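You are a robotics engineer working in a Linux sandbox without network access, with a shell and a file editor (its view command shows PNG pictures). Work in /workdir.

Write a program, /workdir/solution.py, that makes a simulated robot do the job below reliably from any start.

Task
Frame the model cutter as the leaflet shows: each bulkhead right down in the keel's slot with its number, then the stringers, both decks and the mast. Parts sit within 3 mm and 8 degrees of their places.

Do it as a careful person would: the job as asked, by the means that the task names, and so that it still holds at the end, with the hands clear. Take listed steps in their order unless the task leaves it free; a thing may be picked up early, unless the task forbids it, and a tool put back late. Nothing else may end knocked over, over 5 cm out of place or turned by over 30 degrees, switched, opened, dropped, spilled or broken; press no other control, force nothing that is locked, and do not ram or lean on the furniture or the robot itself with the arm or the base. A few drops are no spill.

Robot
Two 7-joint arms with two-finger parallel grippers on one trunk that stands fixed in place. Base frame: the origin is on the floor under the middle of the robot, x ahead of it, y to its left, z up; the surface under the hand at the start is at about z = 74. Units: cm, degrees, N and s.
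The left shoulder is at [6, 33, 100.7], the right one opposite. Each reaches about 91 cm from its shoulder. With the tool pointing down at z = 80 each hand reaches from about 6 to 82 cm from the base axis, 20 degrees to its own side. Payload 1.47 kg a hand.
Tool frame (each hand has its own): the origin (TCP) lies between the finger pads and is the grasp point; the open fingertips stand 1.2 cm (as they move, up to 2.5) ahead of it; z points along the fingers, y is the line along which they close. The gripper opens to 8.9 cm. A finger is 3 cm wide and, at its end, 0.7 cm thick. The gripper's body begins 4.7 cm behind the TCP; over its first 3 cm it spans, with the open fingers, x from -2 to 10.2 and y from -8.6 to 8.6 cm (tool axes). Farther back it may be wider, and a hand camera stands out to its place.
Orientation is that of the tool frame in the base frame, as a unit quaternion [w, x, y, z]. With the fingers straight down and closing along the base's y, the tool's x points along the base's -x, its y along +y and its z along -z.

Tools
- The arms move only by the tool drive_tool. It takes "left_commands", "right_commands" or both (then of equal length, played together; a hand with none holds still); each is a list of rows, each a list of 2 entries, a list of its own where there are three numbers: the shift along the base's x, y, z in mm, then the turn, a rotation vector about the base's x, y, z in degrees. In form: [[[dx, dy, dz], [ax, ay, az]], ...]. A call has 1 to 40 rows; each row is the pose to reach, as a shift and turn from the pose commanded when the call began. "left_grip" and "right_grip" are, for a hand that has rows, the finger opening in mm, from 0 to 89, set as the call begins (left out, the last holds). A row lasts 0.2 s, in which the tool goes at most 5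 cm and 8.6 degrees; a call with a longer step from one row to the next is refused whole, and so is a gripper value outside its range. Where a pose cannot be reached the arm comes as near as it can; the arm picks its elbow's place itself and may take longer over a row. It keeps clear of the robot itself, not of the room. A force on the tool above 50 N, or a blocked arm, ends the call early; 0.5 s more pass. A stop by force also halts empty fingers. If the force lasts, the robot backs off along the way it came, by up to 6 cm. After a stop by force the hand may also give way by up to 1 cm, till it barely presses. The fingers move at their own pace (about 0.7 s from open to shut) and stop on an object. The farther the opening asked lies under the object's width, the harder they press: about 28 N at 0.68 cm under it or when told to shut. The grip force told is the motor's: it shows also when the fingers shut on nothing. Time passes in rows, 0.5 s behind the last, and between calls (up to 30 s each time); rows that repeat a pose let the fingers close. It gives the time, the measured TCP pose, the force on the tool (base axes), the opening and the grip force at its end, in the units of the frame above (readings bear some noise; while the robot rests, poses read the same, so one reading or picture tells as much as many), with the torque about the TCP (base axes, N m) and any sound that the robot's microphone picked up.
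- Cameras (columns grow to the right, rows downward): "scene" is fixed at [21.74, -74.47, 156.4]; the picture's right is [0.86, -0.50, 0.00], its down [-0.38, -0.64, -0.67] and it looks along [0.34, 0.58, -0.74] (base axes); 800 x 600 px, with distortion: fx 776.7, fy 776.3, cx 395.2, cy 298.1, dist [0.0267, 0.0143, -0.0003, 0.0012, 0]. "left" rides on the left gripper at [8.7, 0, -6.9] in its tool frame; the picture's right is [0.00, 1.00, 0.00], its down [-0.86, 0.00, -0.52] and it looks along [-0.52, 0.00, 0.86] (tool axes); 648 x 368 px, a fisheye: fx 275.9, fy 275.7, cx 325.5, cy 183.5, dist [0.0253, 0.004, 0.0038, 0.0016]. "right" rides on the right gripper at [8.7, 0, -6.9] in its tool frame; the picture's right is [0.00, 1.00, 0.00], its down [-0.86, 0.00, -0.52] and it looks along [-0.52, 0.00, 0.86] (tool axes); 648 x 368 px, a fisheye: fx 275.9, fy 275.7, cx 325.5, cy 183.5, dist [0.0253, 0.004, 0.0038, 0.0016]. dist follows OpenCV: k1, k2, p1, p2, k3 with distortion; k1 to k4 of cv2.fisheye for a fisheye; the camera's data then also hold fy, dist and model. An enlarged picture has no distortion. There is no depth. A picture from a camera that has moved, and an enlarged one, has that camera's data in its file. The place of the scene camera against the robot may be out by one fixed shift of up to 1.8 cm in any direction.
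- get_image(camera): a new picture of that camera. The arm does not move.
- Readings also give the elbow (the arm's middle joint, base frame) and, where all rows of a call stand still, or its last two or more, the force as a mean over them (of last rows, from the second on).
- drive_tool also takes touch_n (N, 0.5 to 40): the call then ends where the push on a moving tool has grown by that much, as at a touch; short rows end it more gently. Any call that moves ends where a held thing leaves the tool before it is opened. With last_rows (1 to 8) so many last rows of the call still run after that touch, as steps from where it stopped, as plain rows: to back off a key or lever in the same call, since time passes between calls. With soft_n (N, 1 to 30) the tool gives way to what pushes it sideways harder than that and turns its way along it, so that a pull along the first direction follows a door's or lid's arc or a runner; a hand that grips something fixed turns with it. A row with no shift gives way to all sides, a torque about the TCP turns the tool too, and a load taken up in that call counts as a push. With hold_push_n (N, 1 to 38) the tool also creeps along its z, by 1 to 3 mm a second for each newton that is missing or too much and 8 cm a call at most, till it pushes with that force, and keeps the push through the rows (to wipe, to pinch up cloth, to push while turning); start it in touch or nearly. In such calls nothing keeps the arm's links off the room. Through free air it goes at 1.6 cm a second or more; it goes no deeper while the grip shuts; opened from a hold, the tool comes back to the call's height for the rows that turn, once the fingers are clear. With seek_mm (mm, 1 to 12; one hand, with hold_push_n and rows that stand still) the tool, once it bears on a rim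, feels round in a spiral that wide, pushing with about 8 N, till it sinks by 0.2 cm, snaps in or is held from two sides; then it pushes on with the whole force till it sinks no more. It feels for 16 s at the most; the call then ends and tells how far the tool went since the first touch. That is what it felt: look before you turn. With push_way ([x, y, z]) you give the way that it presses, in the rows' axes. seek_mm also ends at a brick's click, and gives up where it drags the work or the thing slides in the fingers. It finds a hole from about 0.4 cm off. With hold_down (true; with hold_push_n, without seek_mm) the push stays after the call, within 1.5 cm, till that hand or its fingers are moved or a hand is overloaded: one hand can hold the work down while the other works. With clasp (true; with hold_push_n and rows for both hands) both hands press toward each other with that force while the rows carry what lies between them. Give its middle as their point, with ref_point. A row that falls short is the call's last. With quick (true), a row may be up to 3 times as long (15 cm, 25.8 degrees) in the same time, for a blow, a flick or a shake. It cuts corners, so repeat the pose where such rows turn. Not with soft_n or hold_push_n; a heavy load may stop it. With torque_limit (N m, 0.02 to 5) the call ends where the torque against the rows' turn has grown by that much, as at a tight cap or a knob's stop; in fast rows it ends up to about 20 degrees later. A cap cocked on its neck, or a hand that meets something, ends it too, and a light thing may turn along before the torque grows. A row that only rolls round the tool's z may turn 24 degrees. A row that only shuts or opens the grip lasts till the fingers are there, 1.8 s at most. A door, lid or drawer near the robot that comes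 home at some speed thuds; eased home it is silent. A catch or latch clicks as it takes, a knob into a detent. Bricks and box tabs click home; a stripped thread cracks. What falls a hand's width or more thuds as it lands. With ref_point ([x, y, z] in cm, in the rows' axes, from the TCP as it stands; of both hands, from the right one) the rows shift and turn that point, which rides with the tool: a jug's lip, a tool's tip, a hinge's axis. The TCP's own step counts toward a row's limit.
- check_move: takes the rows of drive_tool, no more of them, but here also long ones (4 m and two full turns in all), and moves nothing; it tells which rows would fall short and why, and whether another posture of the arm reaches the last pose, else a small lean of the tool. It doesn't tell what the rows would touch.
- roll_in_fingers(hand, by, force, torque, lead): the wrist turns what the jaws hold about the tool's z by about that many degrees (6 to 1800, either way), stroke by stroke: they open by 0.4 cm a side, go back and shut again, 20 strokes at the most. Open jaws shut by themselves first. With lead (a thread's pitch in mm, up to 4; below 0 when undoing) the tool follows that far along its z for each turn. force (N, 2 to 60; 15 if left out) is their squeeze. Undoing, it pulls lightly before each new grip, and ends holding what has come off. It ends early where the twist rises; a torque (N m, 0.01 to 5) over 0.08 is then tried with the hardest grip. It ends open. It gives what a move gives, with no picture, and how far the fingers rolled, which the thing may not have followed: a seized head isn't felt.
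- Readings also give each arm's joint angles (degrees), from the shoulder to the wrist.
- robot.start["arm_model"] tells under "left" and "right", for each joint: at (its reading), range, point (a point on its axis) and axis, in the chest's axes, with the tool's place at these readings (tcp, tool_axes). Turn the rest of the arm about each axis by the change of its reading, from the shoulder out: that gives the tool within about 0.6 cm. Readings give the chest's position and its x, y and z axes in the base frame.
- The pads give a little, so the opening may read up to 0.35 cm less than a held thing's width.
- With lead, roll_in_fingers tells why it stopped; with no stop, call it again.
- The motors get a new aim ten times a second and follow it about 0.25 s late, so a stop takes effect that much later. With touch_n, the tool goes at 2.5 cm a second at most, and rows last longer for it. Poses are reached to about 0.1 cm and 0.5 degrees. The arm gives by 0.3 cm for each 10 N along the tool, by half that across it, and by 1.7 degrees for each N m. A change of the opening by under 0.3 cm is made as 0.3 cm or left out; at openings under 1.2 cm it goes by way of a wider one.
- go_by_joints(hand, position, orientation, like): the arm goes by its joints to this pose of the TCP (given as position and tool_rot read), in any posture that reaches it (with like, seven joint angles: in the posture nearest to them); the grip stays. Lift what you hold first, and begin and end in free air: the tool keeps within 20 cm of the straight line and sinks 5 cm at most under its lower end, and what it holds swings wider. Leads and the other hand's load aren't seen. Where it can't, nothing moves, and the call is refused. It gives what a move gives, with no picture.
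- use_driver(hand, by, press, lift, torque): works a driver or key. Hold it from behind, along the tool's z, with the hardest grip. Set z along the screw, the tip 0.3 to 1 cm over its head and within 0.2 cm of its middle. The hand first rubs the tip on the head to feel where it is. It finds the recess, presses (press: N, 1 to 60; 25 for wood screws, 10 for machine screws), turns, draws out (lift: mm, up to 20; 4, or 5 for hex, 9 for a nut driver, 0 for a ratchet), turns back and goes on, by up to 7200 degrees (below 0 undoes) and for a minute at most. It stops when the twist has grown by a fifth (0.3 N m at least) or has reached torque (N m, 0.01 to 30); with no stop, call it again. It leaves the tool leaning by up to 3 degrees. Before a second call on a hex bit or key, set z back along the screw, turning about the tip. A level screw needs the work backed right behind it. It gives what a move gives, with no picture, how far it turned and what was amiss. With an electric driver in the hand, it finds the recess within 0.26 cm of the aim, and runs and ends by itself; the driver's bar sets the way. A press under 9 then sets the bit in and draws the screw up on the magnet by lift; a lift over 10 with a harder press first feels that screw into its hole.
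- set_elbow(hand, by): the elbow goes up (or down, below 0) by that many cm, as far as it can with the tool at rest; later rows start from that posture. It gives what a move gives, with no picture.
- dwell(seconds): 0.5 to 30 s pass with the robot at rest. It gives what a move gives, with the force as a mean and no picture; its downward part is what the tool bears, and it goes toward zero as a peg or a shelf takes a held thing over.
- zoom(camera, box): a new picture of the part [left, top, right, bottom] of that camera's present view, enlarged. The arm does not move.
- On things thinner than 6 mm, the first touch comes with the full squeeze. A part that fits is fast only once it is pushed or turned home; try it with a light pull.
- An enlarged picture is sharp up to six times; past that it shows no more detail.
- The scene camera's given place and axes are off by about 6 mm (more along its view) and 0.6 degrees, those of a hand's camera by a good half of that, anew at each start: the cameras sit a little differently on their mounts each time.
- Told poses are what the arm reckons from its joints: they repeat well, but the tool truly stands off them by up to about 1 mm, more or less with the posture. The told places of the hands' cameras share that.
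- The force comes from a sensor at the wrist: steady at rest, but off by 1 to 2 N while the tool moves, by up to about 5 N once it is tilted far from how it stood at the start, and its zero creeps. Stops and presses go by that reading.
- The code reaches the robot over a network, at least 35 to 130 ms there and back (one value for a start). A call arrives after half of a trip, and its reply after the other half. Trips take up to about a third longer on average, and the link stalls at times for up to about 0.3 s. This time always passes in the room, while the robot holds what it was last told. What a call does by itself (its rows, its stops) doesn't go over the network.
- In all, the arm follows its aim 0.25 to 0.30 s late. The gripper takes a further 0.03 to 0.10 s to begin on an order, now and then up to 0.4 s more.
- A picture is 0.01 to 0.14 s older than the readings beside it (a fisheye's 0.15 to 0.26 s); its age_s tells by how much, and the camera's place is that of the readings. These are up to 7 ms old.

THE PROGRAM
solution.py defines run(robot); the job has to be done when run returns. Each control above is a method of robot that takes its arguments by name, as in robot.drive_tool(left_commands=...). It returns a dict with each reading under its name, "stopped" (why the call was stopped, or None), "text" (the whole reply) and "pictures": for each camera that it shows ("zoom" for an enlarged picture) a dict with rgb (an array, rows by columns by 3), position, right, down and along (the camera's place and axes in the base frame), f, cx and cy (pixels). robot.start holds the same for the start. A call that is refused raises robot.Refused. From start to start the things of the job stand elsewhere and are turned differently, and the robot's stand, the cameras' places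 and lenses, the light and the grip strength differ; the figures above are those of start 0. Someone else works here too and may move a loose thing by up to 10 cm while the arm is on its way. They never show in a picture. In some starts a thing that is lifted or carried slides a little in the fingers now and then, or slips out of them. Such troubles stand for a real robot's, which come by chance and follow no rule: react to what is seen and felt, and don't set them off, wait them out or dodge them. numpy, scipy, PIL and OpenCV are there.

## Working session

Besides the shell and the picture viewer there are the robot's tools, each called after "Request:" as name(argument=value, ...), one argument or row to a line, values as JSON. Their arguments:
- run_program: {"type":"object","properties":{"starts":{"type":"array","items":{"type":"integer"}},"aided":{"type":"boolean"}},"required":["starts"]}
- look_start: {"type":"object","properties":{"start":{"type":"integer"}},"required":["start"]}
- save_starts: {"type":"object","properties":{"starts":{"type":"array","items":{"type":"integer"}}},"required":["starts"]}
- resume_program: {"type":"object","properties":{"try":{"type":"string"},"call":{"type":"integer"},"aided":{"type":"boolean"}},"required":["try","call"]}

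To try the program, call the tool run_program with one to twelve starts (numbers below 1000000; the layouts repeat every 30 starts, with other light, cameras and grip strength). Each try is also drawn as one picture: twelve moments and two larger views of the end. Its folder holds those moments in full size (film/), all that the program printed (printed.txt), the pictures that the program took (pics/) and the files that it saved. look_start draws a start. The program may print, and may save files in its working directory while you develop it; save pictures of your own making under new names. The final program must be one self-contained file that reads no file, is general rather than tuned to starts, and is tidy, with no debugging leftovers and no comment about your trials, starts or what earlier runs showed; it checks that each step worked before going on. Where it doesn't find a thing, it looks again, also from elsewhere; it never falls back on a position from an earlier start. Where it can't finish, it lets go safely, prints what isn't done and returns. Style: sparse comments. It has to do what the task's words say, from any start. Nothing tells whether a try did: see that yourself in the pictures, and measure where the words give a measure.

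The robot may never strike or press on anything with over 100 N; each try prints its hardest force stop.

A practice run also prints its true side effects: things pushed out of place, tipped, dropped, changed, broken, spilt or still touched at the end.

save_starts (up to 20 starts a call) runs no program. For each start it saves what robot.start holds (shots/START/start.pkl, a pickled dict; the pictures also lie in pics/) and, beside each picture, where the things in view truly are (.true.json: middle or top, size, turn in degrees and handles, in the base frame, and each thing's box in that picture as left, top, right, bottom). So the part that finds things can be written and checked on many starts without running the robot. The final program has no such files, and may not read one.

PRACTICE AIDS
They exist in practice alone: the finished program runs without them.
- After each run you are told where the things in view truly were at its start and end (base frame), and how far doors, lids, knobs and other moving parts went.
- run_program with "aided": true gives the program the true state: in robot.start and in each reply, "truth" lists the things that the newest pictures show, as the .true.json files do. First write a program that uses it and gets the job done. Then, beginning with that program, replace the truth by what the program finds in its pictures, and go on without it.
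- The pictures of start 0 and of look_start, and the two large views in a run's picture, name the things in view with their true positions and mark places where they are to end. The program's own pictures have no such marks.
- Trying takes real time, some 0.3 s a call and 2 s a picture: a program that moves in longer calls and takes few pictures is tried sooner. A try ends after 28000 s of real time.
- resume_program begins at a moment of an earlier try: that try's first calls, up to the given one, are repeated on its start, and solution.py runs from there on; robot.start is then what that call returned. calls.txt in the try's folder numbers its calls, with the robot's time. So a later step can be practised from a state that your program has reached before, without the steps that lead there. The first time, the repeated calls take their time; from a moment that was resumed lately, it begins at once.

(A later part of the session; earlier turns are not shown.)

View /workdir/pics/m039.png

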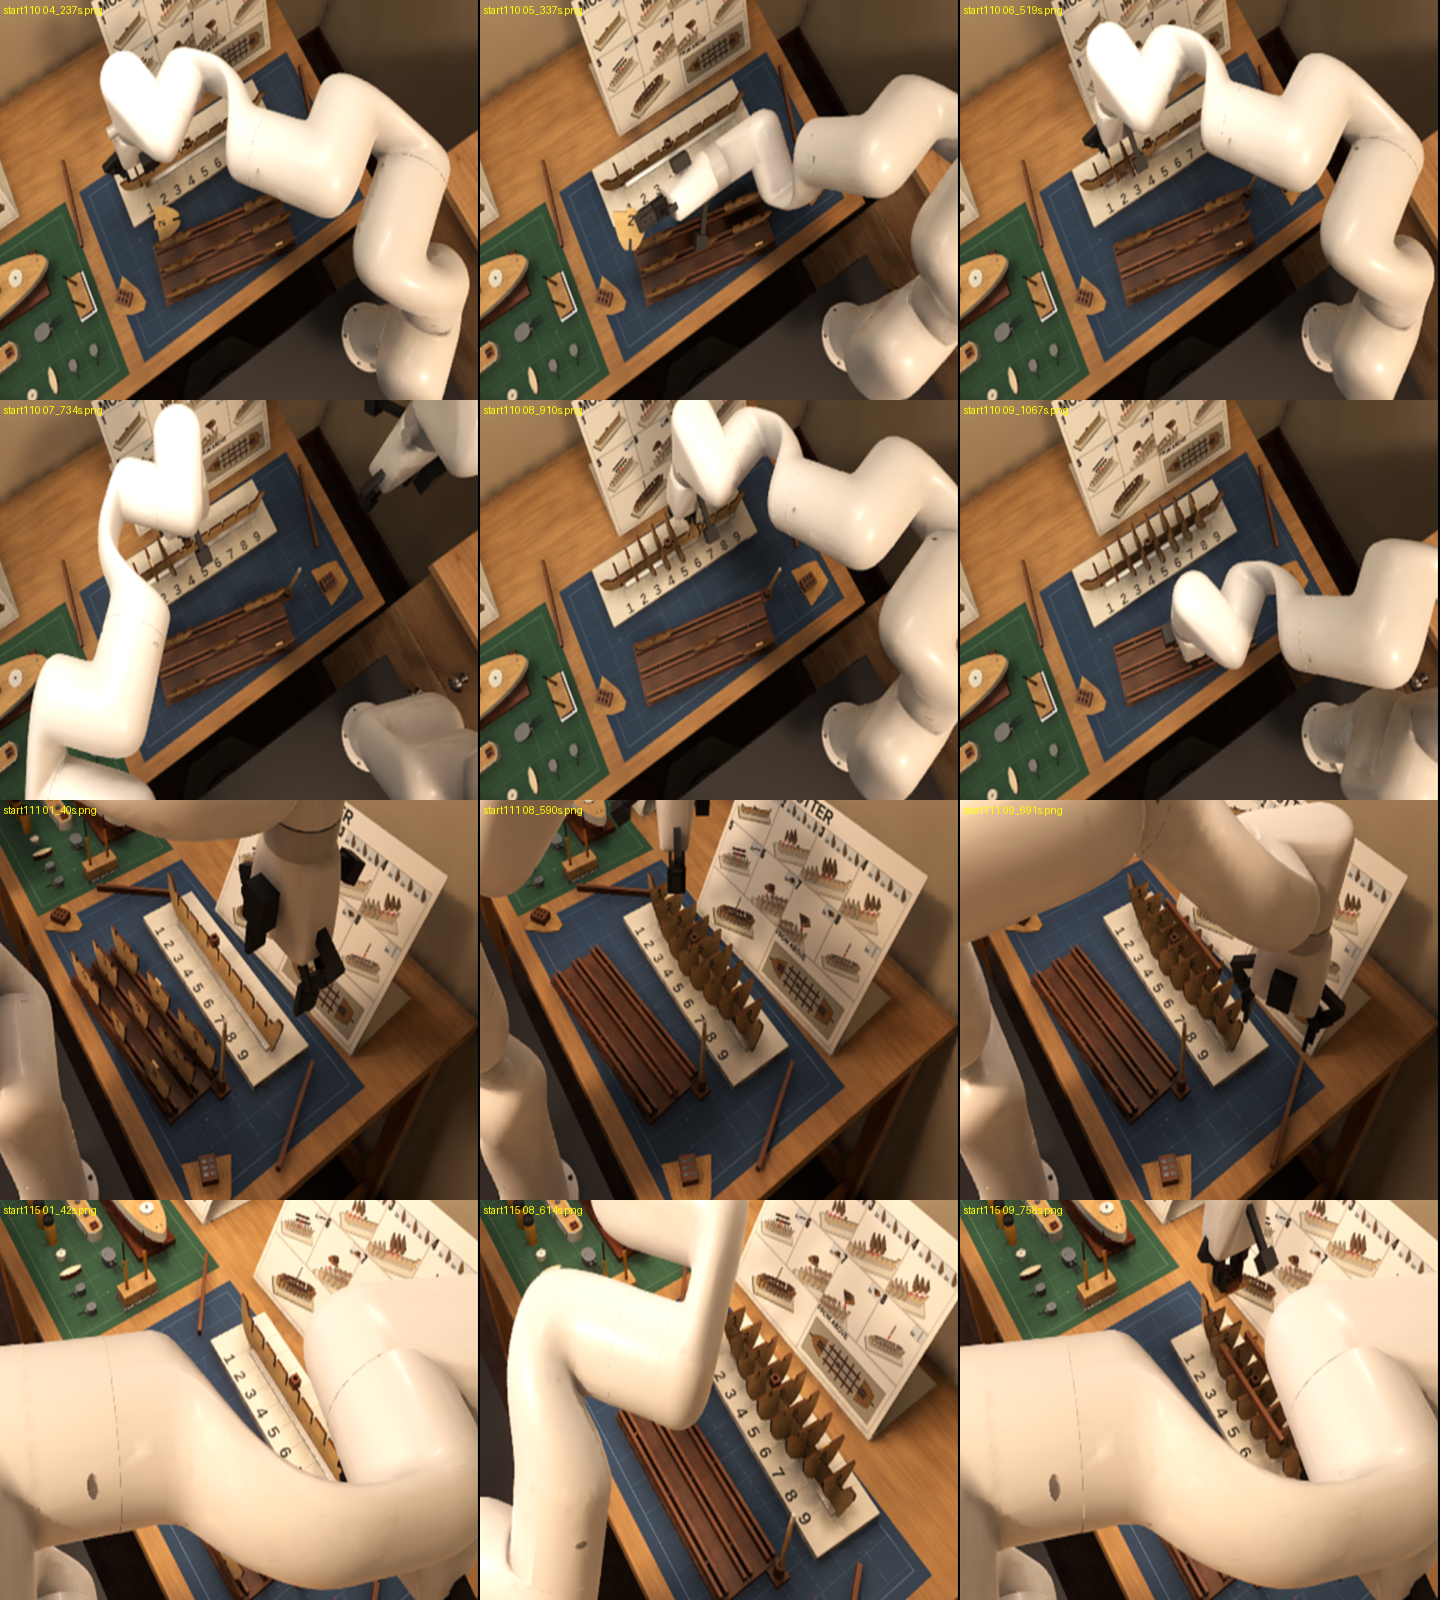

